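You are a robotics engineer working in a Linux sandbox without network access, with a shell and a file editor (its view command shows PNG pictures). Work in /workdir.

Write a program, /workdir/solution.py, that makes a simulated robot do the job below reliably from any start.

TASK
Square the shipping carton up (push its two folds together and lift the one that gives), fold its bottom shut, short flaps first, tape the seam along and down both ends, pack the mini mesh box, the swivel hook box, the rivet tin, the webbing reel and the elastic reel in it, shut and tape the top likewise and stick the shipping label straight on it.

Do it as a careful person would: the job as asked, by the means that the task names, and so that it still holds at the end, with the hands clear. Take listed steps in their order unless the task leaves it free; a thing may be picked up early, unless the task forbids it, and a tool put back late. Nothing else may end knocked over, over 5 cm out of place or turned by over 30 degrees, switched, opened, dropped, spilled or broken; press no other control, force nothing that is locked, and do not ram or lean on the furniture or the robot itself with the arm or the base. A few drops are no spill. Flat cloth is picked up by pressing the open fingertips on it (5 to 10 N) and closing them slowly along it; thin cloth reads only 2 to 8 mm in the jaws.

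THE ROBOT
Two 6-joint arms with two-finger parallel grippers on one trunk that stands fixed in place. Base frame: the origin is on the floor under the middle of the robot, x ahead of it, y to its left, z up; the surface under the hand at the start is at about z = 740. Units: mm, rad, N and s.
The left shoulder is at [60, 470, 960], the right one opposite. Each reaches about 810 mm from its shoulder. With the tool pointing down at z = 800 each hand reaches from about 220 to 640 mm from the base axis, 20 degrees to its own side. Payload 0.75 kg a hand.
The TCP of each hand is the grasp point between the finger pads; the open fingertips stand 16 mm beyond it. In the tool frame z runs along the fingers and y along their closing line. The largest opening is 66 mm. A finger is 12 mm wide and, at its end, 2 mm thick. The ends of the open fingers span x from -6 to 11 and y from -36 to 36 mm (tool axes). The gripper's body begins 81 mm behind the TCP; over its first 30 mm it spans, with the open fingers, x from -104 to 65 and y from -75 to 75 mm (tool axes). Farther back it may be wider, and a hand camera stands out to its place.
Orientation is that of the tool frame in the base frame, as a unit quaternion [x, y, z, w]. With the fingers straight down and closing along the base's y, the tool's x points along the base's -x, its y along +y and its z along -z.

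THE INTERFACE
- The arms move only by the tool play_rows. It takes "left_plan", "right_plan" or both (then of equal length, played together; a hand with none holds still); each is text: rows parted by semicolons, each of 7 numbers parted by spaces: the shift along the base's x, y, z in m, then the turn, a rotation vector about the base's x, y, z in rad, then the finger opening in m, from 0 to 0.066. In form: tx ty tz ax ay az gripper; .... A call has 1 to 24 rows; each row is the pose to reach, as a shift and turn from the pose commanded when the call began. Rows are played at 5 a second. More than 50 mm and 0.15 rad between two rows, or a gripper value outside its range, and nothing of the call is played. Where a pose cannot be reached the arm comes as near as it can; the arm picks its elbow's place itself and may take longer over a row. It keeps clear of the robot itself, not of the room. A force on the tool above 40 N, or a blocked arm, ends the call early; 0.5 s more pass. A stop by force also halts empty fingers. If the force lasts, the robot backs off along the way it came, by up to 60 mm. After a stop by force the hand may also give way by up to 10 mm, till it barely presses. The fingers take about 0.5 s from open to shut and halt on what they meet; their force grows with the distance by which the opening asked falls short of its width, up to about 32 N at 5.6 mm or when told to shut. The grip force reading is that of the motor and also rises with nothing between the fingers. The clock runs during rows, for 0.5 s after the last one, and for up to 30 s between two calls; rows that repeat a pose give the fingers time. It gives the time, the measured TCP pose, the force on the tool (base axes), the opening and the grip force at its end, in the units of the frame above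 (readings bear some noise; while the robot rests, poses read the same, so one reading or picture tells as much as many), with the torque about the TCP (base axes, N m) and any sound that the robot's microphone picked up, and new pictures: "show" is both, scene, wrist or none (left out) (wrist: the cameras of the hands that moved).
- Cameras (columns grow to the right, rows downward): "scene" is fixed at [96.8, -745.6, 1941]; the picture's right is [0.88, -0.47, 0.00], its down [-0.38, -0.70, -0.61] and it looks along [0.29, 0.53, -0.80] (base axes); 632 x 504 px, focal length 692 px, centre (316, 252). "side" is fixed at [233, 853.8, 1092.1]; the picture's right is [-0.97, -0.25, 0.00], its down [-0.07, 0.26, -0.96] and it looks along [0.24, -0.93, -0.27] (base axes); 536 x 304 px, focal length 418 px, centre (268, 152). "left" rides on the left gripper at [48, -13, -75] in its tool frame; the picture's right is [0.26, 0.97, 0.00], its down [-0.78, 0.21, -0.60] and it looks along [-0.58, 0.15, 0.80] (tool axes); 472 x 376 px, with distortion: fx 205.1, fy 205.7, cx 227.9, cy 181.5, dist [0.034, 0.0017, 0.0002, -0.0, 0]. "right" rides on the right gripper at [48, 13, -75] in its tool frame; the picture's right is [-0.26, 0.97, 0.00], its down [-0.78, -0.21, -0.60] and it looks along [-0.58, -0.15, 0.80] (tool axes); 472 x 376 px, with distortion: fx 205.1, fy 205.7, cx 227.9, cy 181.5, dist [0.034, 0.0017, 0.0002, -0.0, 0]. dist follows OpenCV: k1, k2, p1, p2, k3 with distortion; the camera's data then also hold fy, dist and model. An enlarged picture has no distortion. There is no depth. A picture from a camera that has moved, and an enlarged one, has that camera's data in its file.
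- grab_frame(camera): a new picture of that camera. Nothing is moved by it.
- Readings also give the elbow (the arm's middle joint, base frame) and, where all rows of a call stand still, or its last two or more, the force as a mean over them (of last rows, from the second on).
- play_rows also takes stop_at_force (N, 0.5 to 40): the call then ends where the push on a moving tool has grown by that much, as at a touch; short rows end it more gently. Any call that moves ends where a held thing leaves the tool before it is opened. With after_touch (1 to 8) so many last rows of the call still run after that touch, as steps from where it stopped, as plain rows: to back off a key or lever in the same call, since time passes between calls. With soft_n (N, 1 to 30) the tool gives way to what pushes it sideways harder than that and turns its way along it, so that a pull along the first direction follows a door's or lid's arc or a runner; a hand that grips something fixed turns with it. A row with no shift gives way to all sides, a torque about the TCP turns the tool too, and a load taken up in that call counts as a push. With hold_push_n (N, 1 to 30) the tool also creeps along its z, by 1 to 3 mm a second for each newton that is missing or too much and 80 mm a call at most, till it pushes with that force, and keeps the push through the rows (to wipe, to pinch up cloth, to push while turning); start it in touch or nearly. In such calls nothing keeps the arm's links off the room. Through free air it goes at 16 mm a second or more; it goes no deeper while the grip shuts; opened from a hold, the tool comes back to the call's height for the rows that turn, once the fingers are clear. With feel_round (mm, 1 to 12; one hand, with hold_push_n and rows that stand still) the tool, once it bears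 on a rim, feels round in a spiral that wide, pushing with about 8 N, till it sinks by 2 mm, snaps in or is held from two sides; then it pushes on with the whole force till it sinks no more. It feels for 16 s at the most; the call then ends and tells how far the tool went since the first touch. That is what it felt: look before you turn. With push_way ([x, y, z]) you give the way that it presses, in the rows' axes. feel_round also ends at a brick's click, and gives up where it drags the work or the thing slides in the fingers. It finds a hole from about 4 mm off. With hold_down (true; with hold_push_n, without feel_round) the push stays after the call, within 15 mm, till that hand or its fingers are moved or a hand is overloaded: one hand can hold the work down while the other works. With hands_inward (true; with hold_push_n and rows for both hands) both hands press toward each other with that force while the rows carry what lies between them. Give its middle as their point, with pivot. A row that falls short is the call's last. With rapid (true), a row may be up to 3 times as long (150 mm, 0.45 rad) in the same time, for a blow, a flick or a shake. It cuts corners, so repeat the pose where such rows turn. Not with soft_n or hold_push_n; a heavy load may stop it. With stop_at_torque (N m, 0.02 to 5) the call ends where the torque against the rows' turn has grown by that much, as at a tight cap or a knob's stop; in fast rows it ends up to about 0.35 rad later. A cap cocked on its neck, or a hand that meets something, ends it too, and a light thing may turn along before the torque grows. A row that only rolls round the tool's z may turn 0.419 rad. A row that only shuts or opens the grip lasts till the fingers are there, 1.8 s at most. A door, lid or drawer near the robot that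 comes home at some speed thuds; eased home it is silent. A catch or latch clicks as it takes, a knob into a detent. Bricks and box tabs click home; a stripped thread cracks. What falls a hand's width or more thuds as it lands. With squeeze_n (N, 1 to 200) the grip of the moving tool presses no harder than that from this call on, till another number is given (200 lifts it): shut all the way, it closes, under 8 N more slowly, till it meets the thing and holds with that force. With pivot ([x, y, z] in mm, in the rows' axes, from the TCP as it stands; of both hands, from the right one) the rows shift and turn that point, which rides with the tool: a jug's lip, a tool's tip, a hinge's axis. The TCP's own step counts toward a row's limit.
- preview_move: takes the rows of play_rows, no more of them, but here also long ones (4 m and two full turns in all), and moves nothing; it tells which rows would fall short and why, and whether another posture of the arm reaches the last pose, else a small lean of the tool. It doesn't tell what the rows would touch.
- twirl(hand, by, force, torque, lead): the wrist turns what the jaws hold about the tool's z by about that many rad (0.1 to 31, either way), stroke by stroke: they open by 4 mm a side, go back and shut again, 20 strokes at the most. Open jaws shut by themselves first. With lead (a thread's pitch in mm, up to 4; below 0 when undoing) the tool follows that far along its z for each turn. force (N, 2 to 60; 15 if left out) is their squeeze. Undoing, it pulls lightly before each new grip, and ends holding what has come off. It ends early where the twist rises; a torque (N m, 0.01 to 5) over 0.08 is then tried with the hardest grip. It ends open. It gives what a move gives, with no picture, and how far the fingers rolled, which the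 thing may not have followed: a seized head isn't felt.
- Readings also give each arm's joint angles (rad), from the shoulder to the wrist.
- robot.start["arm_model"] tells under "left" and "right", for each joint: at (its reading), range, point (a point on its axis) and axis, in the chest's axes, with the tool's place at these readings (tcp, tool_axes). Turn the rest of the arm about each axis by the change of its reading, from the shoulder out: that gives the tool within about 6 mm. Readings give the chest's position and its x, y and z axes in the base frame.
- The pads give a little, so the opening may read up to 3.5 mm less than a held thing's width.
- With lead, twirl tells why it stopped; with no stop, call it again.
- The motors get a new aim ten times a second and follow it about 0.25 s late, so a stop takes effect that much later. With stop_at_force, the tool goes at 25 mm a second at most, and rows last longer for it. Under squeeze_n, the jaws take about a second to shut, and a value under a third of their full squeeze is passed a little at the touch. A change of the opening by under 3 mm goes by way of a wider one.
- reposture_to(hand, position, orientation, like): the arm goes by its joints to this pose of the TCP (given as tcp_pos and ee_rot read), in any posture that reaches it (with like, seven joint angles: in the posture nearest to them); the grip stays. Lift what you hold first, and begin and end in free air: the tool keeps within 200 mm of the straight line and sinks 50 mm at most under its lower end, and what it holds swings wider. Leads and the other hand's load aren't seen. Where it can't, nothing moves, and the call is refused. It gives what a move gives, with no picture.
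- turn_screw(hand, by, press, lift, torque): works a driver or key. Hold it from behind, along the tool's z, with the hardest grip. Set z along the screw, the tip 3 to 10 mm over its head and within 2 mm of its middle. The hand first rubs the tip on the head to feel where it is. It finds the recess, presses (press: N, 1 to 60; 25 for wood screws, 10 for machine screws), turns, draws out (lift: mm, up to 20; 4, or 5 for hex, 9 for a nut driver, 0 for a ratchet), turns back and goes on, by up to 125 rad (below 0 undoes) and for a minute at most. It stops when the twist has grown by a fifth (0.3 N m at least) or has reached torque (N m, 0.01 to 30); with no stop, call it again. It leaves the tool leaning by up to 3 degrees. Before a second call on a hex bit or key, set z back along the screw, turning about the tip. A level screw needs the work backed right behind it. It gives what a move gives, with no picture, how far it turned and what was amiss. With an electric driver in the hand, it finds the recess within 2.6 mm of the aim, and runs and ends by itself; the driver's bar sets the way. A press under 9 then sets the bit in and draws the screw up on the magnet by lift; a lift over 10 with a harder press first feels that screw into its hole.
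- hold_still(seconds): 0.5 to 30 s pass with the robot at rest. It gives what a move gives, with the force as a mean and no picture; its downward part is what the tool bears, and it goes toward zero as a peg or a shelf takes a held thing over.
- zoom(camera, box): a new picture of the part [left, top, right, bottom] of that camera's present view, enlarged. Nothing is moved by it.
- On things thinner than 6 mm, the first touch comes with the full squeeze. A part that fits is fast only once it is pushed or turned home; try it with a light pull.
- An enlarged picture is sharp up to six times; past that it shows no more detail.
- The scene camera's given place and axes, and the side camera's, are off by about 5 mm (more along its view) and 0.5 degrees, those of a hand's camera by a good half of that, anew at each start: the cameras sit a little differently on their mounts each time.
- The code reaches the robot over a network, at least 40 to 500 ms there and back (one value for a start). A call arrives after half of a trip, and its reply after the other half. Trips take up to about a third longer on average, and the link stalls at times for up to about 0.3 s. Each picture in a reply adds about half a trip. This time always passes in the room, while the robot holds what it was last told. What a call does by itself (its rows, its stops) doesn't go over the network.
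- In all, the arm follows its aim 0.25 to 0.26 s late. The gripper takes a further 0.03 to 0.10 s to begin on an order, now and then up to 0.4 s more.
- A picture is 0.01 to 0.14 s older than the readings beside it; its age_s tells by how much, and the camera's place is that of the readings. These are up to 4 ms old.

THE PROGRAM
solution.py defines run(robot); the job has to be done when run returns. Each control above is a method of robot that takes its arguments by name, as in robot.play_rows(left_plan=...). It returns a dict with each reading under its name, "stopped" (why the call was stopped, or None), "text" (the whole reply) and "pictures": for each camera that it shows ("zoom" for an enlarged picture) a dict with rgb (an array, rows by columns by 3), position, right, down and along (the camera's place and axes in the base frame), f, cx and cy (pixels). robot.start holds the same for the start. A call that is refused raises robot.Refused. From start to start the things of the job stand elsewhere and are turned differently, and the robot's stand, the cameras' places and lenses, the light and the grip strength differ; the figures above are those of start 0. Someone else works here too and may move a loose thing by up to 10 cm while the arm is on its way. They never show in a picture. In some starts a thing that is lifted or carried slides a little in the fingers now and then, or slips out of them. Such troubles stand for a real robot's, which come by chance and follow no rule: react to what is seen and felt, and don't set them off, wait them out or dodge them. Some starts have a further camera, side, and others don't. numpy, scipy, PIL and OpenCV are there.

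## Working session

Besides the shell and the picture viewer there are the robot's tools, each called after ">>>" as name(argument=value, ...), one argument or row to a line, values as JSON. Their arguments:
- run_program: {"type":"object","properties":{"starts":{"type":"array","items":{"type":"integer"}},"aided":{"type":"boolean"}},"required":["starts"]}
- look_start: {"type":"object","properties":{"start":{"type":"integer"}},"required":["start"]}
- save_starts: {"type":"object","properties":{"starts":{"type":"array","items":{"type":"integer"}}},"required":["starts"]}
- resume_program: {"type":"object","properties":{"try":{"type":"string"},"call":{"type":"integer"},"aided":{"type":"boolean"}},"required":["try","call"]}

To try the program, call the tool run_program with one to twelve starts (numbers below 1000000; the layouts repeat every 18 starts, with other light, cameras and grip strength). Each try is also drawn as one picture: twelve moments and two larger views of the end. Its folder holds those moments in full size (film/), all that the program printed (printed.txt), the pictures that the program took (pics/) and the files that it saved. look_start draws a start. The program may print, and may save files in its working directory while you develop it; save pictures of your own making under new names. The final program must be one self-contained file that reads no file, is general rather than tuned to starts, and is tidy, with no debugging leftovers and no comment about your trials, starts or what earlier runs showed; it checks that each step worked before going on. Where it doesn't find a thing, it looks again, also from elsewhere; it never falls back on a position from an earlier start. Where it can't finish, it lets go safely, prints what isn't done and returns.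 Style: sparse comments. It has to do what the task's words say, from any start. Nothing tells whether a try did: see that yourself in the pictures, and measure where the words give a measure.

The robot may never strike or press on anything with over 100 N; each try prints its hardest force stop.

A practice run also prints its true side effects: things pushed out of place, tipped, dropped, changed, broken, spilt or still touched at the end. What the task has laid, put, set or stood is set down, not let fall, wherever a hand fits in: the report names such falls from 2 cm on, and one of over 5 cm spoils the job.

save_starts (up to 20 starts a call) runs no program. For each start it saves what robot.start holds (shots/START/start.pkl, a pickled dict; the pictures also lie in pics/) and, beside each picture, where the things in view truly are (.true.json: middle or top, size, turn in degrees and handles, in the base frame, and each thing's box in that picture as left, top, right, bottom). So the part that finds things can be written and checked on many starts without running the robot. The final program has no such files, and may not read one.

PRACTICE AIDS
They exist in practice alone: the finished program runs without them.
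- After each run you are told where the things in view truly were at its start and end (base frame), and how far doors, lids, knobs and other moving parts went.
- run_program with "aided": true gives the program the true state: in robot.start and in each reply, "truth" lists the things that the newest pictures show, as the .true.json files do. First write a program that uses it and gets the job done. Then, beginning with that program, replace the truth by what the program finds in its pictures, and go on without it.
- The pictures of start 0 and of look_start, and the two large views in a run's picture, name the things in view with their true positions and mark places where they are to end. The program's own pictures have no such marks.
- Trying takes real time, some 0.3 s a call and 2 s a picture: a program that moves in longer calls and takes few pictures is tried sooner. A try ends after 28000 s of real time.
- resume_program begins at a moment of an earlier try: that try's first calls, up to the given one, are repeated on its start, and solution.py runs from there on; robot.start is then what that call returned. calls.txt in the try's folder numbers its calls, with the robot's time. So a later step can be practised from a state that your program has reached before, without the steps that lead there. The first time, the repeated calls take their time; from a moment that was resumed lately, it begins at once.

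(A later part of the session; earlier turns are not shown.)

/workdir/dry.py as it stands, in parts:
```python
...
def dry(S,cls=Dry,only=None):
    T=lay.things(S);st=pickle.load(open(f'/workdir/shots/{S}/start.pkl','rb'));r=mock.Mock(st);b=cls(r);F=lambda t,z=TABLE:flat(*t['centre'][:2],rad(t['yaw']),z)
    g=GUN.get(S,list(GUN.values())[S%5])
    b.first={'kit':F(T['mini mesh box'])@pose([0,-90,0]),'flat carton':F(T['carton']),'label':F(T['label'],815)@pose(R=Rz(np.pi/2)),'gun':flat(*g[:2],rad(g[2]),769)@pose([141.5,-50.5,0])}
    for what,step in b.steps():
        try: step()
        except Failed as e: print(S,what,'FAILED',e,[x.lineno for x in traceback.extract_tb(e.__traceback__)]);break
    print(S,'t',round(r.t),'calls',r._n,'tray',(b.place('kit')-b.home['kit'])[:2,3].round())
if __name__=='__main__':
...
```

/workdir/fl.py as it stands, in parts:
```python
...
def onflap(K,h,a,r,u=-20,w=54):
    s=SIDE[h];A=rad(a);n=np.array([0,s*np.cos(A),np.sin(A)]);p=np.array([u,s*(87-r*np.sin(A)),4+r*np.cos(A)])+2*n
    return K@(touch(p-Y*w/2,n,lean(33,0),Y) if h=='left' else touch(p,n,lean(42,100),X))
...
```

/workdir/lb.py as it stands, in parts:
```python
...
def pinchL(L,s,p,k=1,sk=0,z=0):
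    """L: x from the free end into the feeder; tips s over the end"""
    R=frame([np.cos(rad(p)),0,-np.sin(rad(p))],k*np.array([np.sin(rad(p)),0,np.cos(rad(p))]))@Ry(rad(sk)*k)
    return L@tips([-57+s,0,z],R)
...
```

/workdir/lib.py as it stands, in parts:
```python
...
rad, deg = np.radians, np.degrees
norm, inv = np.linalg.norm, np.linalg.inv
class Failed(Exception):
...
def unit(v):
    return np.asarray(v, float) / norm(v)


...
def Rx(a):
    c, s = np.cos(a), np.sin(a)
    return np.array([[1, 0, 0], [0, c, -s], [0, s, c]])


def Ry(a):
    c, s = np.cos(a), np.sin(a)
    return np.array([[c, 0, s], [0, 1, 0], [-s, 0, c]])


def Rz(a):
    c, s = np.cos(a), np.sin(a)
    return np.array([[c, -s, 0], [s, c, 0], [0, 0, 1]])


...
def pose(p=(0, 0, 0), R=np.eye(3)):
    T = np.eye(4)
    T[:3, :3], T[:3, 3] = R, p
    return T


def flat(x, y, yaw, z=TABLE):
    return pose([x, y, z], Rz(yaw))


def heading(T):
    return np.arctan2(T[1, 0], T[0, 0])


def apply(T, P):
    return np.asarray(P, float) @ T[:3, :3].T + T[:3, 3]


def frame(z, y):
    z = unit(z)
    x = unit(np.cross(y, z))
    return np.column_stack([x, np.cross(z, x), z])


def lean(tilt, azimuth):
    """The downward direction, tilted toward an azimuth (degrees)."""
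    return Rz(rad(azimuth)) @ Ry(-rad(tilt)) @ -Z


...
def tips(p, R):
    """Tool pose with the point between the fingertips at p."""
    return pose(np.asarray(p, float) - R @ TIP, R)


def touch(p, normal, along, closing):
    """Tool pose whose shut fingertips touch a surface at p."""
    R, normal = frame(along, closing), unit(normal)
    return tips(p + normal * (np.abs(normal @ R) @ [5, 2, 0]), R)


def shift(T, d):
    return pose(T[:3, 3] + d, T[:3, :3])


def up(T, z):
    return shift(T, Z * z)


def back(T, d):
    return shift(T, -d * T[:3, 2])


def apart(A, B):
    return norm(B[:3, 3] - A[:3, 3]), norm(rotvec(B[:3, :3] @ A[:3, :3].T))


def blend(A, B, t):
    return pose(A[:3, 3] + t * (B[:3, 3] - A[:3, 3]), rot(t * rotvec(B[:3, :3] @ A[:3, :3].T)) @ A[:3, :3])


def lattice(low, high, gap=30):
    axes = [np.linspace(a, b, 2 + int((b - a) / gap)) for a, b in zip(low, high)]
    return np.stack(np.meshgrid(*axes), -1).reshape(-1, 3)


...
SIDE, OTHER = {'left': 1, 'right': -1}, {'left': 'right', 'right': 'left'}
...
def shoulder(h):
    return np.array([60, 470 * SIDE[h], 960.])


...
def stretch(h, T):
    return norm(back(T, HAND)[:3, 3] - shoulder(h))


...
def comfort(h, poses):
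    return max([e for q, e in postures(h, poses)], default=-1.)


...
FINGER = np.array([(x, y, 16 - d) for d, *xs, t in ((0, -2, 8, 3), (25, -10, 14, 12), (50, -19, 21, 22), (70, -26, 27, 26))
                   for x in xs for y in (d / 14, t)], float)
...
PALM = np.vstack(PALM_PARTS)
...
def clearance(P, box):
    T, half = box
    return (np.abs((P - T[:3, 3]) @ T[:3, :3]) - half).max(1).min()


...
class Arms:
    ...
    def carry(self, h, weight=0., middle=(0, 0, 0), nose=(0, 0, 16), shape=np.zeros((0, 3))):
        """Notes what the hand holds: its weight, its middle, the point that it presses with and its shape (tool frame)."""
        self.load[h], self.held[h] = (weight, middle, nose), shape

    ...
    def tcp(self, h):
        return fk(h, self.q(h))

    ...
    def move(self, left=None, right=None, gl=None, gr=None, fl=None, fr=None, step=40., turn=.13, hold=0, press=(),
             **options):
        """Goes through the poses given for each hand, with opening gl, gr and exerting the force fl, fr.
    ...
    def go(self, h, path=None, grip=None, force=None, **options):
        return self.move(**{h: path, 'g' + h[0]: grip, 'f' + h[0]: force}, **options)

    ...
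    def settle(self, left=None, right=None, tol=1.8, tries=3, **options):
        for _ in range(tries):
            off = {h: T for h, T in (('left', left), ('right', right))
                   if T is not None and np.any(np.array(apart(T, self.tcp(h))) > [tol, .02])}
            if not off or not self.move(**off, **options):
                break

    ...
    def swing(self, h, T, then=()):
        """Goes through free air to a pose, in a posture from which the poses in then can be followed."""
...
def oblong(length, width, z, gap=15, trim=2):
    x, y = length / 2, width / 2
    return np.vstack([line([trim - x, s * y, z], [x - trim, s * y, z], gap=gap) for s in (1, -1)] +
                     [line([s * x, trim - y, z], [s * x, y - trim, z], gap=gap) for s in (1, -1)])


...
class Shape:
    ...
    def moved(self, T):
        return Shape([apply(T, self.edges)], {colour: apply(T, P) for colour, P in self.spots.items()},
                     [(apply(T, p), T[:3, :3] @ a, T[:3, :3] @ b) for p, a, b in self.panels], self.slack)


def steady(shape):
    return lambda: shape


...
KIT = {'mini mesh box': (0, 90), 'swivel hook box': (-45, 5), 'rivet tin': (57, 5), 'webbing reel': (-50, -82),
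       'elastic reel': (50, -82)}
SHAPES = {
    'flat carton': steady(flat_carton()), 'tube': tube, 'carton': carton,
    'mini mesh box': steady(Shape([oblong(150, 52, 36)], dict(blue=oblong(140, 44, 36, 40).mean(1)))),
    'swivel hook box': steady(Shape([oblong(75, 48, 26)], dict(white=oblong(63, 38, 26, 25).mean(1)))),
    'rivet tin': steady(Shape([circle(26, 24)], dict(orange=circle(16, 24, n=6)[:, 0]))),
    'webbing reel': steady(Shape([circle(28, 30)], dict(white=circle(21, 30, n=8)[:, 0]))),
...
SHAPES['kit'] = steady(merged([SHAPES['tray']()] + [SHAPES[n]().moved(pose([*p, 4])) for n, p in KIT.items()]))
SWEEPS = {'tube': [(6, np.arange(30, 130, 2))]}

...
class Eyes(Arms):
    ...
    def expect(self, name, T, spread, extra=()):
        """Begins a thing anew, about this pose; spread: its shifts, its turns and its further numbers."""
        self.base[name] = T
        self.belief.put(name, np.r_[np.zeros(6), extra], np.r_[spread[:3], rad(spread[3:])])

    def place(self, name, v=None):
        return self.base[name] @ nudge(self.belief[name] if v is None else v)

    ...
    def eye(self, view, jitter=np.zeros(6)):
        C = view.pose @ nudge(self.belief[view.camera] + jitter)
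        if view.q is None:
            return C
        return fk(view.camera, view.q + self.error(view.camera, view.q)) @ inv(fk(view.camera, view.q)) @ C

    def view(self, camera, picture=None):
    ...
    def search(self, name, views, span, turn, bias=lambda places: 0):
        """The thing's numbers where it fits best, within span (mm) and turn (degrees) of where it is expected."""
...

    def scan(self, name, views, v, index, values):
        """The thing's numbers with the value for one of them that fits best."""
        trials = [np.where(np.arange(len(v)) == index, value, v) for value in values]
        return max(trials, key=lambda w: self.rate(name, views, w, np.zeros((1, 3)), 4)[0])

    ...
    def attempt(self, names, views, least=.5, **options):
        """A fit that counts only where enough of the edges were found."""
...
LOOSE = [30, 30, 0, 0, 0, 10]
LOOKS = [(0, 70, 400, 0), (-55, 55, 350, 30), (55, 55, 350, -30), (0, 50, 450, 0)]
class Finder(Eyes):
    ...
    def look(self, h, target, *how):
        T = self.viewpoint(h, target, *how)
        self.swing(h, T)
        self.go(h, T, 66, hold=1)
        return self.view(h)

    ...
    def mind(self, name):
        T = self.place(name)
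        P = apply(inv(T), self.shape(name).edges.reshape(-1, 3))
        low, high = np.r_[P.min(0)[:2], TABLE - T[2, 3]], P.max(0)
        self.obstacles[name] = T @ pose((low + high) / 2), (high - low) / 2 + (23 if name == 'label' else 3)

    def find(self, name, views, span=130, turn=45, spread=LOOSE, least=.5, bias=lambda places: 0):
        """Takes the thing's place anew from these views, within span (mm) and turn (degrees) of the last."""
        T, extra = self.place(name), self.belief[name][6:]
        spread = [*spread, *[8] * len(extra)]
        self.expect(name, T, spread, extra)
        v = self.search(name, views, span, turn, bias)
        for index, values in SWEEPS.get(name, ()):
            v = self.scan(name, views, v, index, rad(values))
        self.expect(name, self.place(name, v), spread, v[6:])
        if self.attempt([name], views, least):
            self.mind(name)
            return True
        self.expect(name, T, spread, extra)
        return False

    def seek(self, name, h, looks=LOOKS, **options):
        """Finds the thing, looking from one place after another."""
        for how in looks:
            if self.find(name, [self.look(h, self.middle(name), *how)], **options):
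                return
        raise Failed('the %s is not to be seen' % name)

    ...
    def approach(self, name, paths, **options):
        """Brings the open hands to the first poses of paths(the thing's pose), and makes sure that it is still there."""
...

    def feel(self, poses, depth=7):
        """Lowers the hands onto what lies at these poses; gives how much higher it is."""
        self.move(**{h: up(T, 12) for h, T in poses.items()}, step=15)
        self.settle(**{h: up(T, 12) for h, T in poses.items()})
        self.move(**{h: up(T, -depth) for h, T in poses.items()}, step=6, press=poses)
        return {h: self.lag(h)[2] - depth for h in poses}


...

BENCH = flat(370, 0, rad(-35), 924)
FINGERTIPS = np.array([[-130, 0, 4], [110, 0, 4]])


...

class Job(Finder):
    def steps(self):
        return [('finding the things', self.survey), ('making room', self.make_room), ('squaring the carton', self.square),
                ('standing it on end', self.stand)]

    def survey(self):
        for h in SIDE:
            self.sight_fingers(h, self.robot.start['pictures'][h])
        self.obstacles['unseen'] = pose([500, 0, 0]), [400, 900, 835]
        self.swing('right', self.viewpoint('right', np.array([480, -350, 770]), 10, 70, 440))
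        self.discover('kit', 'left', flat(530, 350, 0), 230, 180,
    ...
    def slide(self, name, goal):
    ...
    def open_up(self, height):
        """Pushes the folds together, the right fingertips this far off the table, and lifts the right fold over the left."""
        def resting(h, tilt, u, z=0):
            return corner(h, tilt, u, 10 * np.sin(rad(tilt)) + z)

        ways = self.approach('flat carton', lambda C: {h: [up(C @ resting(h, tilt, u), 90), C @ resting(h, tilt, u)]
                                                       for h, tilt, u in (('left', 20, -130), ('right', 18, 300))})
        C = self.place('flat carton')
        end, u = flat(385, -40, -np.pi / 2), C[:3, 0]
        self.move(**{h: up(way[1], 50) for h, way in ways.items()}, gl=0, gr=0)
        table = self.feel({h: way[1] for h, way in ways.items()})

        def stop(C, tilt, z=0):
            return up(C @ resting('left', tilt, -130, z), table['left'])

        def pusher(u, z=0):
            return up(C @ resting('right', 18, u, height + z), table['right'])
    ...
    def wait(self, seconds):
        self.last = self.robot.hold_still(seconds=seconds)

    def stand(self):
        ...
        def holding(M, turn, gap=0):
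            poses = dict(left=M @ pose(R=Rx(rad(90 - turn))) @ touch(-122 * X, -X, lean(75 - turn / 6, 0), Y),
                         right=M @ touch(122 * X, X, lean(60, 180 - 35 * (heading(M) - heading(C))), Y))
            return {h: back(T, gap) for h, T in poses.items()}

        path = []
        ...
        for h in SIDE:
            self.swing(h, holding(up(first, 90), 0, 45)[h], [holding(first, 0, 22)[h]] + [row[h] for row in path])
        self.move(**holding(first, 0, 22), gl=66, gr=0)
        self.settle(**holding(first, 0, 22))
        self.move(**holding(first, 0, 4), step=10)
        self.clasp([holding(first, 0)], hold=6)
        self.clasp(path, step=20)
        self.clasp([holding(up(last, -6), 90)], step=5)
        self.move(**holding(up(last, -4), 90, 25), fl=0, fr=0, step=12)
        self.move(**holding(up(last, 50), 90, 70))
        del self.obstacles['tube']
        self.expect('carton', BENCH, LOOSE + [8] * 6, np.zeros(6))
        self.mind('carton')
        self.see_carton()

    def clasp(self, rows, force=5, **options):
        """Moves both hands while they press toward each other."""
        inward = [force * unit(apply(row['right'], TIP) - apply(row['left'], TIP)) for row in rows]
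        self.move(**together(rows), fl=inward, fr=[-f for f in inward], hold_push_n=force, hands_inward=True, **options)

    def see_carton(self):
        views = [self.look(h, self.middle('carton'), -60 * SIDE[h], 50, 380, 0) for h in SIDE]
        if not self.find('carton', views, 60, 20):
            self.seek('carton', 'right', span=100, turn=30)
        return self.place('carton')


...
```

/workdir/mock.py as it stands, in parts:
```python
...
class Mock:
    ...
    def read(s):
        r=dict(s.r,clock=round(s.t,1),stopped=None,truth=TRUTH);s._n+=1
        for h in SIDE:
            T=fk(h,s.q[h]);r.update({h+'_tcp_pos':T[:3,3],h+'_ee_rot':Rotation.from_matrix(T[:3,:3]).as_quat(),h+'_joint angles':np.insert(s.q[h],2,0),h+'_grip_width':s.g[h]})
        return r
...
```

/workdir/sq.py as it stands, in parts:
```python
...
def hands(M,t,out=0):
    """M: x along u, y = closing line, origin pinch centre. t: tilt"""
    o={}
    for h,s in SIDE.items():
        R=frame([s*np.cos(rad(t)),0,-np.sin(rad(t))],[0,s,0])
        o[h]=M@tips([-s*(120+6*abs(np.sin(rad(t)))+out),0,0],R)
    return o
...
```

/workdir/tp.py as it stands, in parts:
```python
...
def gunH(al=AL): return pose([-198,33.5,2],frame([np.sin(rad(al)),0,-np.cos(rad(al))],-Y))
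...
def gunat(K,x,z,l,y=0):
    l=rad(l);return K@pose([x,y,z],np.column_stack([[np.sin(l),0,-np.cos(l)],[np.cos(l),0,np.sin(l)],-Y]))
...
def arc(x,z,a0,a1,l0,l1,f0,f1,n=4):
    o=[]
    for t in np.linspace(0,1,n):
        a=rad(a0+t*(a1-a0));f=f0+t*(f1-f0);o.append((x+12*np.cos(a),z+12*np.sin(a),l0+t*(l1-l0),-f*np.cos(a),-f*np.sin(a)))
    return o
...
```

View /workdir/v/a.png

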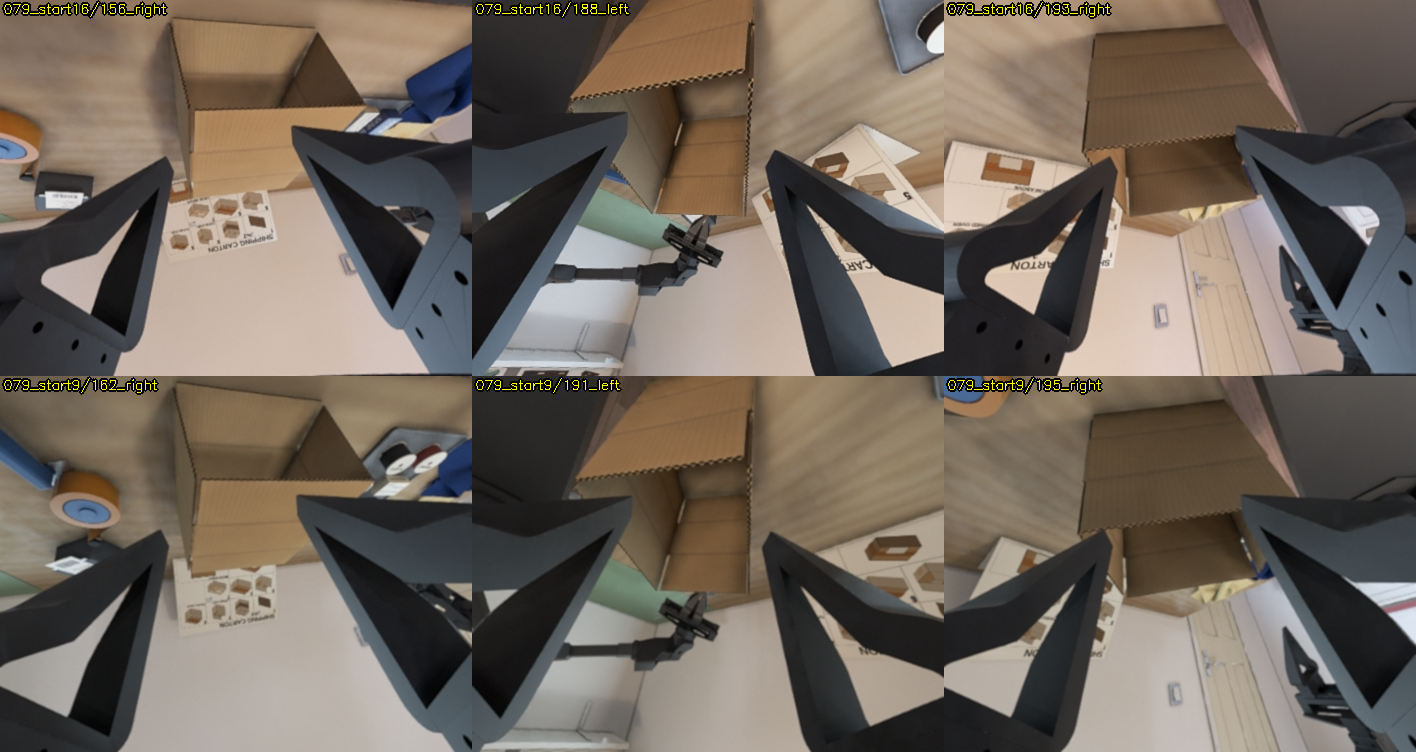

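```bash
cd /workdir; python3 - <<'E'
p='src/c_shapes.py';s=open(p).read()
s=s[:s.index("SWEEPS = ")]+'''HANDLE = pose([-205, 35, 0])
SHAPES['held gun'] = steady(SHAPES['gun']().moved(inv(HANDLE)))
SWEEPS = {'tube': [(6, rad(np.arange(30, 130, 2)))],
          'carton': [(6, rad(np.arange(-14, 15, 2)))] + [(i, rad(np.arange(-60, 98, 3))) for i in (8, 10, 7, 9)],
          'held gun': [(4, rad(np.arange(-20, 21))), (5, rad(np.arange(-10, 11))), (0, np.arange(-24, 25, 2)),
                       (4, rad(np.arange(-20, 21)))]}
'''
open(p,'w').write(s)
p='src/e_find.py';s=open(p).read()
s=s.replace("""        v = self.search(name, views, span, turn, bias)
""","""        v = self.search(name, views, span, turn, bias) if span else self.belief[name]
""").replace("index, rad(values))","index, values)")
s=s.replace("""        if self.attempt([name], views, least):
            self.mind(name)
""","""        if self.attempt([name], views, least):
            if span:
                self.mind(name)
""")
open(p,'w').write(s)
p='src/f_carton.py';s=open(p).read()
s=s.replace("flat(385, -40, -np.pi / 2)","flat(380, -55, -np.pi / 2)")
s=s.replace("FINGERTIPS = np.array([[-130, 0, 4], [110, 0, 4]])\n","")
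s=s.replace("""        return [('finding the things', self.survey), ('making room', self.make_room), ('squaring the carton', self.square),
                ('standing it on end', self.stand)]
""","""        return [('finding the things', self.survey), ('making room', self.make_room), ('squaring the carton', self.square),
                ('standing it on end', self.stand), ('folding the short bottom flaps', self.fold_short),
                ('folding the long bottom flaps', self.crack_long), ('taping the bottom', self.seal),
                ('turning the carton over', self.turn_over), ('spreading the long top flaps', self.spread_long),
                ('packing', self.pack), ('folding the short top flaps', self.fold_short),
                ('folding the long top flaps', self.gather_long), ('taping the top', self.seal),
                ('labelling', self.label), ('putting the tray back', self.return_tray)]
""")
s=s.replace("""            poses = dict(left=M @ pose(R=Rx(rad(90 - turn))) @ touch(-122 * X, -X, lean(75 - turn / 6, 0), Y),
                         right=M @ touch(122 * X, X, lean(60, 180 - 35 * (heading(M) - heading(C))), Y))
            return {h: back(T, gap) for h, T in poses.items()}
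""","""            out = (122 + min(gap, 16)) * X
            poses = dict(left=M @ pose(R=Rx(rad(90 - turn))) @ touch(-out, -X, lean(75 - turn / 6, 0), Y),
                         right=M @ touch(out, X, lean(60, 180 - 35 * (heading(M) - heading(C))), Y))
            return {h: back(T, max(gap - 16, 0)) for h, T in poses.items()}
""").replace("self.move(**holding(up(last, -4), 90, 25), fl=0, fr=0, step=12)","self.move(**holding(up(last, -2), 90, 16), fl=0, fr=0, step=8)")
a=s.index("    def see_carton")
s=s[:a]+'''    def see_carton(self, hands=SIDE, **flaps):
        """Finds the carton's pose and gives it with the flaps' angles (degrees); flaps: the angles to expect."""
        for flap, angle in flaps.items():
            self.belief.x[self.belief.at['carton'][7 + FLAPS.index(flap)]] = rad(angle)
        self.mind('carton')
        views = [self.look(h, self.place('carton')[:3, 3], -60 * SIDE[h], 55, 340, 0) for h in hands]
        if not self.find('carton', views, 40, 12):
            self.seek('carton', 'right', span=110, turn=30)
        return self.place('carton'), dict(zip(FLAPS, deg(self.belief['carton'][7:])))

    def fold_short(self):
        for h in ('right', 'left'):
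            for _ in range(3):
                self.bend_short(self.place('carton'), h)
                if self.see_carton(**{h: 84})[1][h] > 80:
                    break

    def bend_short(self, K, h):
        """Bends a short flap far in, so that it stays level, while the other hand backs the opposite wall."""
        other, u = OTHER[h], SIDE[h] * K[:3, 0]

        def poke(h, x, z, y):
            return K @ tips([-SIDE[h] * (122 - x), y, z], Rx(rad(20)) @ frame(lean(8, 90 - 90 * SIDE[h]), -X))

        def backing(gap, z=-16):
            return poke(other, -10 - gap, z, 10) if h == 'left' else K @ touch([-124 - gap, 0, z], -X, lean(33, 0), Y)

        fold = [poke(h, *p) for p in ((-30, 108, 10), (-30, 60, 8), (-6, 60, 8), (20, 55, 8), (44, 46, 12), (46, 22, 26),
                                      (38, 0, 32), (31, -49, 32))]
        aside = backing(25, 60 if h == 'left' else 110)
        self.swing(other, aside, [backing(0)])
        self.swing(h, fold[0], fold[1:])
        self.move(gl=60 * (h == 'right'), gr=0, hold=2)
        self.move(**{h: fold[1], other: backing(20)})
        self.settle(**{h: fold[1], other: backing(20)})
        self.move(**{h: fold[2], other: backing(0)}, step=10, press=SIDE)
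        self.move(**{h: fold[3:5], 'f' + h[0]: [5 * u, 6 * u], 'f' + other[0]: -4 * u}, step=8, press=SIDE)
        self.move(**{h: fold[5:]}, fl=0, fr=0, step=10, press=SIDE)
        self.wait(10)
        self.go(h, [poke(h, 42, 0, 32), poke(h, 42, 30, 32)], step=6)
        self.move(**{h: [poke(h, 42, 60, 32), poke(h, 0, 110, 32)], other: [backing(20), aside]}, step=30)

    def crack_long(self):
        """Breaks the creases of the long flaps in turn, each against the other hand."""
        K = self.place('carton')
        v = K[:3, 1]

        def near(*angles, r=70):
            return [on_flap(K, 'right', angle, r, -20) for angle in angles]

        def far(*angles, r=64):
            return [on_flap(K, 'left', angle, r, -20, 54) for angle in angles]

        def off(poses, gap):
            return shift(poses[0], gap * v)

        self.swing('right', off(near(0, r=110), -18), near(0, 55))
        self.swing('left', off(far(0, r=126), 14), far(0, r=36) + far(50))
        self.move(gl=54, gr=0, hold=2)
        self.move(left=off(far(0, r=36), 14), right=off(near(0), -18))
        self.settle(left=off(far(0, r=36), 14), right=off(near(0), -18))
        self.move(left=far(0, r=36), right=near(0), step=8, press=SIDE)
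        self.move(right=near(20), fl=-8 * v, step=8, press=SIDE)
        self.move(right=near(40, 55), fl=-3 * v, step=8, press=SIDE)
        self.move(right=near(40, 15) + [off(near(0, r=60), -15), off(near(0, r=-12), -15)] + near(0, r=-12), fl=0, step=15,
                  press=SIDE)
        self.move(left=[off(far(0, r=36), 8), off(far(0), 8)] + far(0), step=12, press=SIDE)
        self.move(left=far(20), fl=-7 * v, step=8, press=SIDE)
        self.move(left=far(40, 50), fl=-4 * v, step=8, press=SIDE)
        self.move(left=far(40, 10), fl=0, step=15, press=SIDE)
        self.move(left=far(10, r=125), right=[off(near(0, r=-12), -15), off(near(0, r=70), -30)])
        self.check_long(20)

    def gather_long(self):
        """Pushes both spread flaps in at once, so that the carton stays in its place."""
        K, flaps = self.place('carton'), deg(self.belief['carton'][[8, 10]])
        arcs = {h: [on_flap(K, h, a, 64, 30) for a in np.linspace(angle, 65, 6)] for h, angle in zip(('right', 'left'), flaps)}
        aside = {h: shift(arc[0], 28 * SIDE[h] * K[:3, 1]) for h, arc in arcs.items()}
        for h in SIDE:
            self.swing(h, up(aside[h], 90), [aside[h]] + arcs[h])
        self.move(**aside, gl=0, gr=0)
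        self.settle(**aside)
        self.move(**arcs, step=10, press=SIDE)
        self.wait(3)
        self.move(**{h: arc[4:1:-1] + [up(arc[2], 60)] for h, arc in arcs.items()}, step=15)
        self.check_long(15)

    def check_long(self, expected):
        if min(self.see_carton(near=expected, far=expected)[1][flap] for flap in ('near', 'far')) < 3:
            raise Failed('a long flap has not folded')

    def shut_long(self):
        """Folds the long flaps down and leaves the left hand on both."""
        K, (near, far) = self.place('carton'), np.minimum(deg(self.belief['carton'][[8, 10]]), 70)
        right = [on_flap(K, 'right', a, 62, 30) for a in np.linspace(near - 15, 90, 6)]
        left = [on_flap(K, 'left', a, 63, -20, 54) for a in np.linspace(far - 12, 90, 6)]
        above = up(left[0], 60)
        self.swing('left', above, left + [beside(K, 35), beside(K, 5)])
        self.swing('right', back(right[0], 60), right)
        self.move(right=right[0], gl=54, gr=0)
        self.settle(right=right[0])
        self.move(right=right[1:], step=10, press=SIDE)
        self.move(fr=-5 * Z)
        self.move(left=left[0], step=15)
        self.move(left=left[1:], step=10, press=SIDE)
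        self.move(fl=-7 * Z)
        self.move(right=back(right[-1], 100), fr=0)
        K, flaps = self.see_carton(['right'], near=90, far=90)
        if min(flaps['near'], flaps['far']) < 78:
            raise Failed('the long flaps do not shut')
        return K

    def turn_over(self):
        """Pinches the long walls and turns the carton between the hands."""
        K = self.place('carton')

        def holding(turn, z, gap=0):
            M, tilt = up(blend(K, BENCH, turn / 180), z - K[2, 3]), rad(np.interp(turn, [0, 90, 180], [30, 20, -35]))
            R = Ry(-rad(turn)) @ frame([0, -np.cos(tilt), -np.sin(tilt)], -X)
            return dict(left=M @ touch((89 + gap) * Y, Y, R[:, 2], R[:, 1]),
                        right=M @ touch(-(89 + gap) * Y, -Y, lean(55, 125), Rz(rad(125)) @ Y))

        path = [holding(0, 875), holding(15, 890)] + [holding(turn, 925) for turn in range(30, 151, 15)]
        path += [holding(165, 875), holding(180, 850), holding(180, 822)]
        for h in SIDE:
            self.swing(h, holding(0, 960, 50)[h], [holding(0, 854, 20)[h]] + [row[h] for row in path])
        self.move(**holding(0, 854, 20), gl=66, gr=0)
        self.settle(**holding(0, 854, 20))
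        self.move(**holding(0, 854, 3), step=10)
        self.clasp([holding(0, 854)], hold=6)
        self.clasp(path, step=25, turn=.14)
        self.clasp([holding(180, 811)], step=5)
        self.move(**holding(180, 815, 25), fl=0, fr=0, step=12)
        self.move(**holding(180, 970, 50))
        self.expect('carton', up(BENCH, -83), LOOSE + [8] * 6, [0, 0, 0, 0, 0, np.pi / 2])
        self.see_carton()

    def spread_long(self):
        """Bends the long flaps outward to let the hand in."""
        K = self.place('carton')
        v = K[:3, 1]

        def inside(h, angle, r=70, gap=0):
            normal = Rx(-SIDE[h] * rad(angle)) @ Y * -SIDE[h]
            p = [0, SIDE[h] * (87 + r * np.sin(rad(angle))), 4 + r * np.cos(rad(angle))] + (2 + gap) * normal
            return K @ touch(p, normal, lean(20 * (h == 'left'), 0), SIDE[h] * Y)

        def bend(h):
            out, own, other = SIDE[h] * v, 'f' + h[0], 'f' + OTHER[h][0]
            self.go(h, inside(h, 0, 70, 14), step=15)
            self.move(**{h: inside(h, 0), other: -3 * Z}, step=6, press=SIDE)
            self.move(**{h: [inside(h, 10), inside(h, 20)], own: 6 * out, other: -5 * out - 4 * Z}, step=6, press=SIDE)
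            self.move(**{h: [inside(h, a) for a in (40, 60, 80)], own: [f * out - 2 * Z for f in (2, 1, 0)],
                         other: -2 * out - 4 * Z}, step=8, press=SIDE)
            self.wait(5)
            self.move(**{h: [inside(h, 60), inside(h, 45)]}, fl=0, fr=0, step=10, press=SIDE)

        self.swing('right', inside('right', 0, 120, -4), [inside('right', 0), inside('right', 80)])
        self.move(right=inside('right', 0, 100, -4), gr=60)
        self.settle(right=inside('right', 0, 100, -4))
        self.move(right=inside('right', 0, 15, -4), step=15)
        self.move(gr=0, hold=4, press=SIDE)
        self.swing('left', inside('left', 0, 110), [inside('left', 0), inside('left', 80)])
        self.move(left=inside('left', 0, 100, 14), gl=0)
        self.settle(left=inside('left', 0, 100, 14))
        bend('left')
        self.move(gr=60, hold=3)
        self.move(right=inside('right', 0, 105, -4))
        self.move(left=[inside('left', *p) for p in ((45, 70, 12), (0, 10, 12), (0, -12, 12), (0, -12, 2))], step=12, press=SIDE)
        self.move(right=inside('right', 0, 105, 14), gr=0, hold=2)
        bend('right')
        self.move(left=[inside('left', 0, 0, 8), inside('left', 0, 120, -20)], right=up(self.goal['right'], 70))
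        flaps = self.see_carton(near=-40, far=-40)[1]
        if max(flaps['near'], flaps['far']) > -25:
            raise Failed('a long flap stays in the way')
'''
s=s.replace('''class Job(Finder):''','''def on_flap(K, h, angle, r, u, opening=0):
    """The hand outside its long flap, r from the crease; open fingers straddle the flap."""
    normal = Rx(SIDE[h] * rad(angle)) @ Y * SIDE[h]
    p = [u, SIDE[h] * (87 - r * np.sin(rad(angle))) - opening / 2, 4 + r * np.cos(rad(angle))] + 2 * normal
    return K @ (touch(p, normal, lean(33, 0), Y) if h == 'left' else touch(p, normal, lean(42, 100), X))


def beside(K, z):
    """The left hand on the far flap, out of the tape gun's lane."""
    return K @ touch([10, 58, z], Z, lean(38, -80), Rz(rad(-80)) @ Y)


class Job(Finder):''').replace("BENCH = flat(370, 0, rad(-35), 924)\n","BENCH = flat(370, 0, rad(-35), 924)\nFLAPS = ('left', 'near', 'right', 'far')\n")
open(p,'w').write(s)
E
cat > src/g_tape.py <<'E'

    # ------------------------------------------------------------ taping

    def seal(self):
        K = self.shut_long()
        self.fetch_gun(K)
        self.stroke(K)
        self.move(left=[up(self.tcp('left'), 20), shift(beside(K, 75), 70 * K[:3, 1])], fl=0)
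        self.lay_gun(K)
        K, flaps = self.see_carton()
        for h, s in SIDE.items():
            self.look(h, apply(K, [-122 * s, 0, -20]), -35 + 50 * (1 - s), 35, 250, 0)

    def fetch_gun(self, K):
        """Takes the lying gun by its handle, lets it swivel in a light grip, and stands it up on its roller."""
        def paths(G):
            raising = [tipped(G, pitch, roll) @ handle(min(pitch, 40)) for pitch, roll in RAISING]
            return dict(right=[shift(up(raising[0], 120), 90 * G[:3, 0])] + raising + [T @ handle(40) for T in airway(G, K)])

        for _ in range(3):
            way = self.approach('gun', paths)['right']
            self.move(right=up(way[1], 45), gr=60)
            self.settle(right=up(way[1], 45))
            self.move(right=way[1], step=15)
            self.settle(right=way[1])
            self.move(gr=0, hold=6, squeeze_n=7, press=SIDE)
            if 14 < self.width('right') < 30:
                break
            self.move(gr=60, hold=3, squeeze_n=200)
            self.move(right=up(way[1], 100))
        else:
            raise Failed('the tape gun cannot be gripped')
        del self.obstacles['gun']
        self.carry('right', 2.5, (0, 0, 10))
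        self.move(right=way[2:6], step=15, turn=.08)
        self.move(gr=0, hold=3, squeeze_n=200)
        self.move(right=way[6:8], step=15, turn=.08)
        self.hold_gun(handle(36, -212))
        self.move(right=way[8:10], step=20, turn=.1)
        self.see_gun()

    def hold_gun(self, H):
        self.gun = H
        self.carry('right', 3.7, apply(inv(H), [-115, 48, 0]), inv(H)[:3, 3])

    def see_gun(self):
        """Takes the gun's seat in the hand anew."""
        self.expect('held gun', self.tcp('right') @ inv(self.gun) @ HANDLE, [0] * 6)
        if self.find('held gun', [self.view('right')], 0, spread=[8, 3, 4, 3, 5, 4], least=.4):
            self.hold_gun(HANDLE @ inv(self.place('held gun')) @ self.tcp('right'))

    def stroke(self, K):
        """Rolls the tape up the far end, along the seam and down the near end, and cuts it there."""
        def roll(*stops, push=None, step=8, **options):
            force = np.zeros(3) if push is None else K[:3, :3] @ push
            if push is not None:
                options.update(hold_push_n=float(norm(force)), push_way=unit(force).tolist())
            self.go('right', [gun_at(K, *stop) @ self.gun for stop in stops], force=force, step=step, turn=.06, **options)
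            self.see_gun()

        roll((200, -15, 5), (165, -35, 0), step=20)
        roll((150, -42, 0), (138, -42, 0))
        roll((136, -42, 0), push=-5 * X, hold=5)
        roll((136, -8, 0), push=-5 * X, step=3)
        roll((137, 30, 0), (108, 32, 0), (108, 20, 0))
        roll((108, 17, 0), push=-5 * Z, hold=5)
        roll((75, 17, 0), (50, 17, 0), push=-5 * Z)
        self.move(left=up(self.tcp('left'), 25), fl=0, step=15)
        self.move(left=[shift(up(self.tcp('left'), 10), 55 * K[:3, 1]), beside(K, 35)])
        self.move(left=beside(K, 8), step=10)
        self.move(fl=-10 * Z, hold=6, hold_push_n=8, push_way=[0, 0, -1], hold_down=True)
        roll((0, 17, 10), (-55, 17, 25), push=-5 * Z)
        roll((-108, 17, 40), push=-5 * Z)
        roll((-108, 24, 40), (-142, 22, 48), (-142, -15, 48))
        roll((-136, -15, 48), push=4 * X, hold=5)
        roll((-136, -48, 48), push=4 * X)
        roll((-136, -52, 38), (-139, -52, 28), push=4 * X)
        roll((-160, -50, 28), (-175, 40, 35), step=15)

    def lay_gun(self, K):
        G, H = self.home['gun'], self.gun
        angle = deg(np.arctan2(H[0, 2], -H[2, 2]))
        way = [gun_at(K, -150, 60, 25), gun_at(K, 60, 60, 20), gun_at(K, 230, 40, 15), airway(G, K)[0], tipped(G, 62, 30, 25),
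               tipped(G, 50, 8, 15), tipped(G, angle, 0, 12)]
        self.move(right=[T @ H for T in way], step=30)
        self.settle(right=way[-1] @ H)
        self.carry('right', 2.5, (0, 0, 10))
        self.move(right=tipped(G, angle, 0, -2) @ H, step=6, press=SIDE)
        self.move(gr=0, hold=3, squeeze_n=7, press=SIDE)
        self.move(right=[tipped(G, a, 0) @ pose(H[:3, 3], handle(a)[:3, :3]) for a in np.linspace(angle, 0, 5)], step=12, turn=.08,
                  press=SIDE)
        self.carry('right')
        self.move(gr=60, hold=3, squeeze_n=200)
        self.move(right=up(self.goal['right'], 90))
        self.expect('gun', G, LOOSE)
        self.mind('gun')
        self.seek('gun', 'right')
E
cat > src/h_pack.py <<'E'

    # ------------------------------------------------------------ packing

    def pack(self):
        T = self.place('kit')
        del self.obstacles['kit']
        self.expect('tray', T, LOOSE)
        self.mind('tray')
        for name, p in KIT.items():
            self.expect(name, T @ pose([*p, 4]), LOOSE)
            self.mind(name)
        for name in PACKING:
            self.pick(name)
            self.put(name)
        self.see_carton()

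    def pick(self, name):
        width, height, depth, tilt = PACKING[name][:4]
        others = [box for n, box in self.obstacles.items() if n in KIT and n != name]
        fingers = np.vstack([(FINGER + 33 * Y) * [1, s, 1] for s in (1, -1)])

        def paths(T):
            p = apply(T, [0, 0, height - depth])
            home = np.arctan2(*(shoulder('left') - p)[1::-1])
            turns = heading(T) + np.linspace(0, 2 * np.pi, 2 if 'box' in name else 16, endpoint=False)
            G = max([within_reach(p, turn, tilt) for turn in turns if np.cos(turn - home) > -.01],
                    key=lambda G: min([8] + [clearance(apply(G, fingers), box) for box in others]) + G[:2, 0] @ unit(shoulder('left') - p)[:2])
            return dict(left=[within_reach(p + 110 * Z, heading(G), tilt), G, within_reach(p + 190 * Z, heading(G), tilt)])

        def bias(places, expected=self.place(name)[:2, 3]):
            taken = sum(norm(places - T[:2, 3], axis=1) < 35 for T, half in others)
            return .1 * (norm(places - expected, axis=1) < 15) - taken

        for _ in range(4):
            _, G, high = self.approach(name, paths, turn=90 * ('box' in name), bias=bias,
                                       spread=[30, 30, 1.5, 0, 0, 10 * ('box' in name)])['left']
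            self.move(left=back(G, 45))
            self.settle(left=back(G, 45))
            self.move(left=G, step=15)
            self.settle(left=G)
            self.move(gl=0, hold=4, squeeze_n=20, press=SIDE)
            if abs(self.width('left') - width + 1) < 4:
                del self.obstacles[name]
                self.move(left=[back(G, 50), high])
                return
            self.move(gl=66, hold=3)
            self.move(left=back(G, 70))
        raise Failed('the %s cannot be gripped' % name)

    def put(self, name):
        K, (width, height, depth, tilt, u, v, floor) = self.place('carton'), PACKING[name]

        def at(u, v, z):
            return within_reach(apply(K, [u, v, z - K[2, 3]]), heading(K) + np.pi / 2, tilt)

        low = floor + height - depth
        self.move(left=[at(-30, 90, 975), at(-5, v, 935)])
        self.move(left=[at(u / 2, v, 860), at(u, v, low + 14)], step=18)
        self.settle(left=at(u, v, low + 14))
        self.move(fl=-2 * Z, hold=7, hold_push_n=2, push_way=[0, 0, -1])
        self.move(gl=min(66, width + 12), fl=0, hold=3, squeeze_n=200)
        self.move(left=back(self.goal['left'], depth + 14), step=12)
        if u:
            self.move(left=at(-.6 * u, v, floor + height + 14), gl=0, hold=2)
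            self.move(left=[at(-.6 * u, v, floor + 10), at(.77 * u, v, floor + 10)], step=10)
            self.move(gl=66, hold=3)
            self.move(left=at(.4 * u, v, floor + 50), step=15)
        self.move(left=[at(0, v, 860), at(-5, v, 935)])
        self.move(gl=66, hold=1)
        self.view('left')
        self.move(left=at(-30, 90, 975))

    def return_tray(self):
        if apart(self.place('tray'), self.home['kit'])[0] < 15:
            return
        rim = oblong(220, 270, 6).mean(1)
        goal = next(T for T in (shift(self.home['kit'], y * Y) for y in range(0, 200, 5))
                    if clearance(apply(T, rim), self.obstacles['carton']) > 4)
        for _ in range(3):
            self.slide('tray', goal)
            if np.all(np.array(apart(self.place('tray'), goal)) < [15, .2]):
                return
        raise Failed('the tray is not back in its place')

    # ------------------------------------------------------------ labelling

    def label(self):
        K = self.place('carton')
        S = K @ pose([-10, -42, 4], Rz(np.pi))

        def laying(angle, skew, z=0):
            return pinch(S @ pose([106 * (1 - np.cos(rad(angle))), 0, 106 * np.sin(rad(angle)) + z]), 8, skew)

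        def pressing(x, z):
            return S @ touch([x, 0, z], Z, lean(30, 180), -Y)

        skew = self.take_label(lambda skew: [laying(49, skew, 40), laying(49, skew), laying(4, skew)])
        self.swing('right', laying(49, skew, 40), [laying(49, skew), laying(4, skew)])
        self.look('left', apply(S, [0, 0, 70]), -50, 50, 260, 0)
        self.settle(right=laying(49, skew, 15))
        self.move(right=[laying(angle, skew) for angle in (49, 35, 20, 10, 4)], step=8)
        self.swing('left', pressing(20, 70), [pressing(20, 0)])
        self.move(left=pressing(20, 10), gl=44)
        self.move(fl=-6 * Z, hold=8, hold_push_n=5, push_way=[0, 0, -1], hold_down=True)
        self.move(right=laying(4, skew, 4), gr=10, hold=3)
        free = shift(laying(4, skew, 6), -30 * S[:3, 0])
        self.move(right=free, step=6)
        self.carry('right')
        self.move(right=[shift(free, 45 * Z - 60 * K[:3, 1]), shift(free, [-95, -200, 95])])
        for x in (-45, -15, 48):
            self.move(left=up(self.tcp('left'), 18), fl=0)
            self.move(left=[pressing(x, 22), pressing(x, 7)])
            self.move(fl=-6 * Z, hold=6, hold_push_n=5, push_way=[0, 0, -1])
        self.move(left=up(self.tcp('left'), 90), fl=0)
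        self.obstacles['feeder'] = self.obstacles['label']
        self.expect('label', S, LOOSE)
        self.seek('label', 'right', span=40)

    def take_label(self, later):
        """Pinches the label's free end; gives the angle at which the hand holds it."""
        def path(L, skew):
            T = up(pinch(L, 16, skew), -3)
            return [up(back(T, 60), 80), back(T, 40), T] + [shift(T, x * L[:3, 0] + z * Z) for x, z in ((-5, 20), (10, 55), (20, 130))]

        def worth(skew):
            way = path(self.place('label'), skew)
            room = min(clearance(apply(T, PALM), self.obstacles['gun']) for T in way)
            return min(comfort('right', way), comfort('right', later(skew)), .2) + min(room - 6, 0) / 50 - abs(skew) / 1000

        self.seek('label', 'right', [(10, 50, 260, 0), *LOOKS])
        skew = max(range(-45, 46, 5), key=worth)
        way = path(self.place('label'), skew)
        self.swing('right', way[0], way[1:])
        self.move(right=way[1], gr=30)
        self.settle(right=way[1])
        self.move(right=way[2], step=10)
        self.settle(right=way[2])
        self.move(gr=0, hold=5, press=SIDE)
        self.move(right=way[3:], step=8)
        self.carry('right', shape=apply(inv(pinch(np.eye(4), 16, skew)) @ pose(-41 * X, Ry(rad(49))),
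                                        lattice([0, -38, 0], [100, 38, 0])))
        return skew
E
python3 - <<'E'
p='/workdir/src/f_carton.py';s=open(p).read()
s=s.replace('''class Job(Finder):''','''def handle(angle, x=-198):
    """The hand on the gun's handle, leaning toward the roller."""
    return pose([x, 33.5, 2], frame(lean(angle, 0), -Y))


def tipped(G, pitch, roll, lift=0):
    """The gun that lay at G, tipped up over the end of its roller."""
    R = G[:3, :3] @ Ry(rad(pitch)) @ Rx(rad(roll))
    return pose(apply(G, -29 * Z) + Z * (12 * np.sqrt(1 - R[2, 2] ** 2) + lift) + 29 * R[:, 2], R)


def gun_at(K, u, z, slant):
    """The gun on the seam's lane with its roller at u, z."""
    return K @ pose([u, 0, z], Ry(np.pi / 2 - rad(slant)) @ Rx(np.pi / 2))


def airway(G, K):
    return [shift(tipped(G, 68, 60, 60), -50 * X), gun_at(K, 230, 0, 10), gun_at(K, 170, -30, 0)]


def within_reach(p, azimuth, tilt):
    """The left hand over p, tilted toward its camera's azimuth, and rolled as far as the arm's reach needs."""
    R = Rz(azimuth) @ frame(lean(tilt, 180), -Y)
    way = np.sign((shoulder('left') - p) @ R[:, 1])
    options = [tips(p, R @ Rx(way * rad(roll))) for roll in range(0, 40, 2)]
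    return min(options, key=lambda T: max(stretch('left', T), 560))


def pinch(L, depth, skew):
    """The hand on the free end of the label at L."""
    return L @ tips([depth - 57, 0, 0], frame(lean(50, 0), -lean(140, 0)) @ Ry(rad(skew)))


class Job(Finder):''').replace("FLAPS = (","""RAISING = [(0, 0), (10, 0), (20, 0), (30, 0), (40, 0), (52, 10), (62, 30)]
# width, height, depth of the grip, tilt of the hand, and the place in the carton: along, across, floor
PACKING = {'swivel hook box': (48, 26, 18, 8, -26, -10, 748), 'rivet tin': (52, 24, 17, 8, 26, -10, 748),
           'mini mesh box': (52, 36, 22, 4, 0, 0, 744), 'webbing reel': (56, 30, 20, 8, 0, -31, 780),
           'elastic reel': (52, 42, 20, 0, 0, 31, 780)}
FLAPS = (""")
open(p,'w').write(s)
p='/workdir/dry.py';s=open(p).read()
s=s.replace("    def feel(","    def fetch_gun(s,K): s.fake['right']=21;super().fetch_gun(K);s.fake.clear()\n    def pick(s,n): s.fake['left']=PACKING[n][0];super().pick(n);s.fake.clear()\n    def see_gun(s): pass\n    def take_label(s,l): k=super().take_label(l);print('  skew',k);return k\n    def feel(")
s=s.replace("'tray',(b.place('kit')-b.home['kit'])[:2,3].round()","'tray',(b.place('tray')-b.home['kit'])[:2,3].round() if 'tray' in b.base else ''")
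open(p,'w').write(s)
E
python3 dry.py 13 0; python3 - <<'E'
import sys;sys.path.insert(0,'/workdir')
from lib import *
import tp,lb,fl
K=BENCH
print(abs(gun_at(K,10,20,30)-tp.gunat(K,10,20,30)).max(),abs(handle(40)-tp.gunH(40)).max(),abs(pinch(K,16,0)-lb.pinchL(K,16,40,-1)).max(),[abs(on_flap(K,h,30,60,10,54*(h=='left'))-fl.onflap(K,h,30,60,10)).max() for h in SIDE])
E
```

```text
13 folding the short bottom flaps FAILED the right hand cannot reach [ 489.  -47. 1050.] [33, 1254, 1281, 366]
13 t 220 calls 89 tray 
0 folding the short bottom flaps FAILED the right hand cannot reach [ 489.  -47. 1050.] [33, 1254, 1281, 366]
0 t 247 calls 102 tray 
5.551115123125783e-17 0.0 1.1102230246251565e-16 [np.float64(0.19318523032749013), np.float64(0.22434399615694645)]
```

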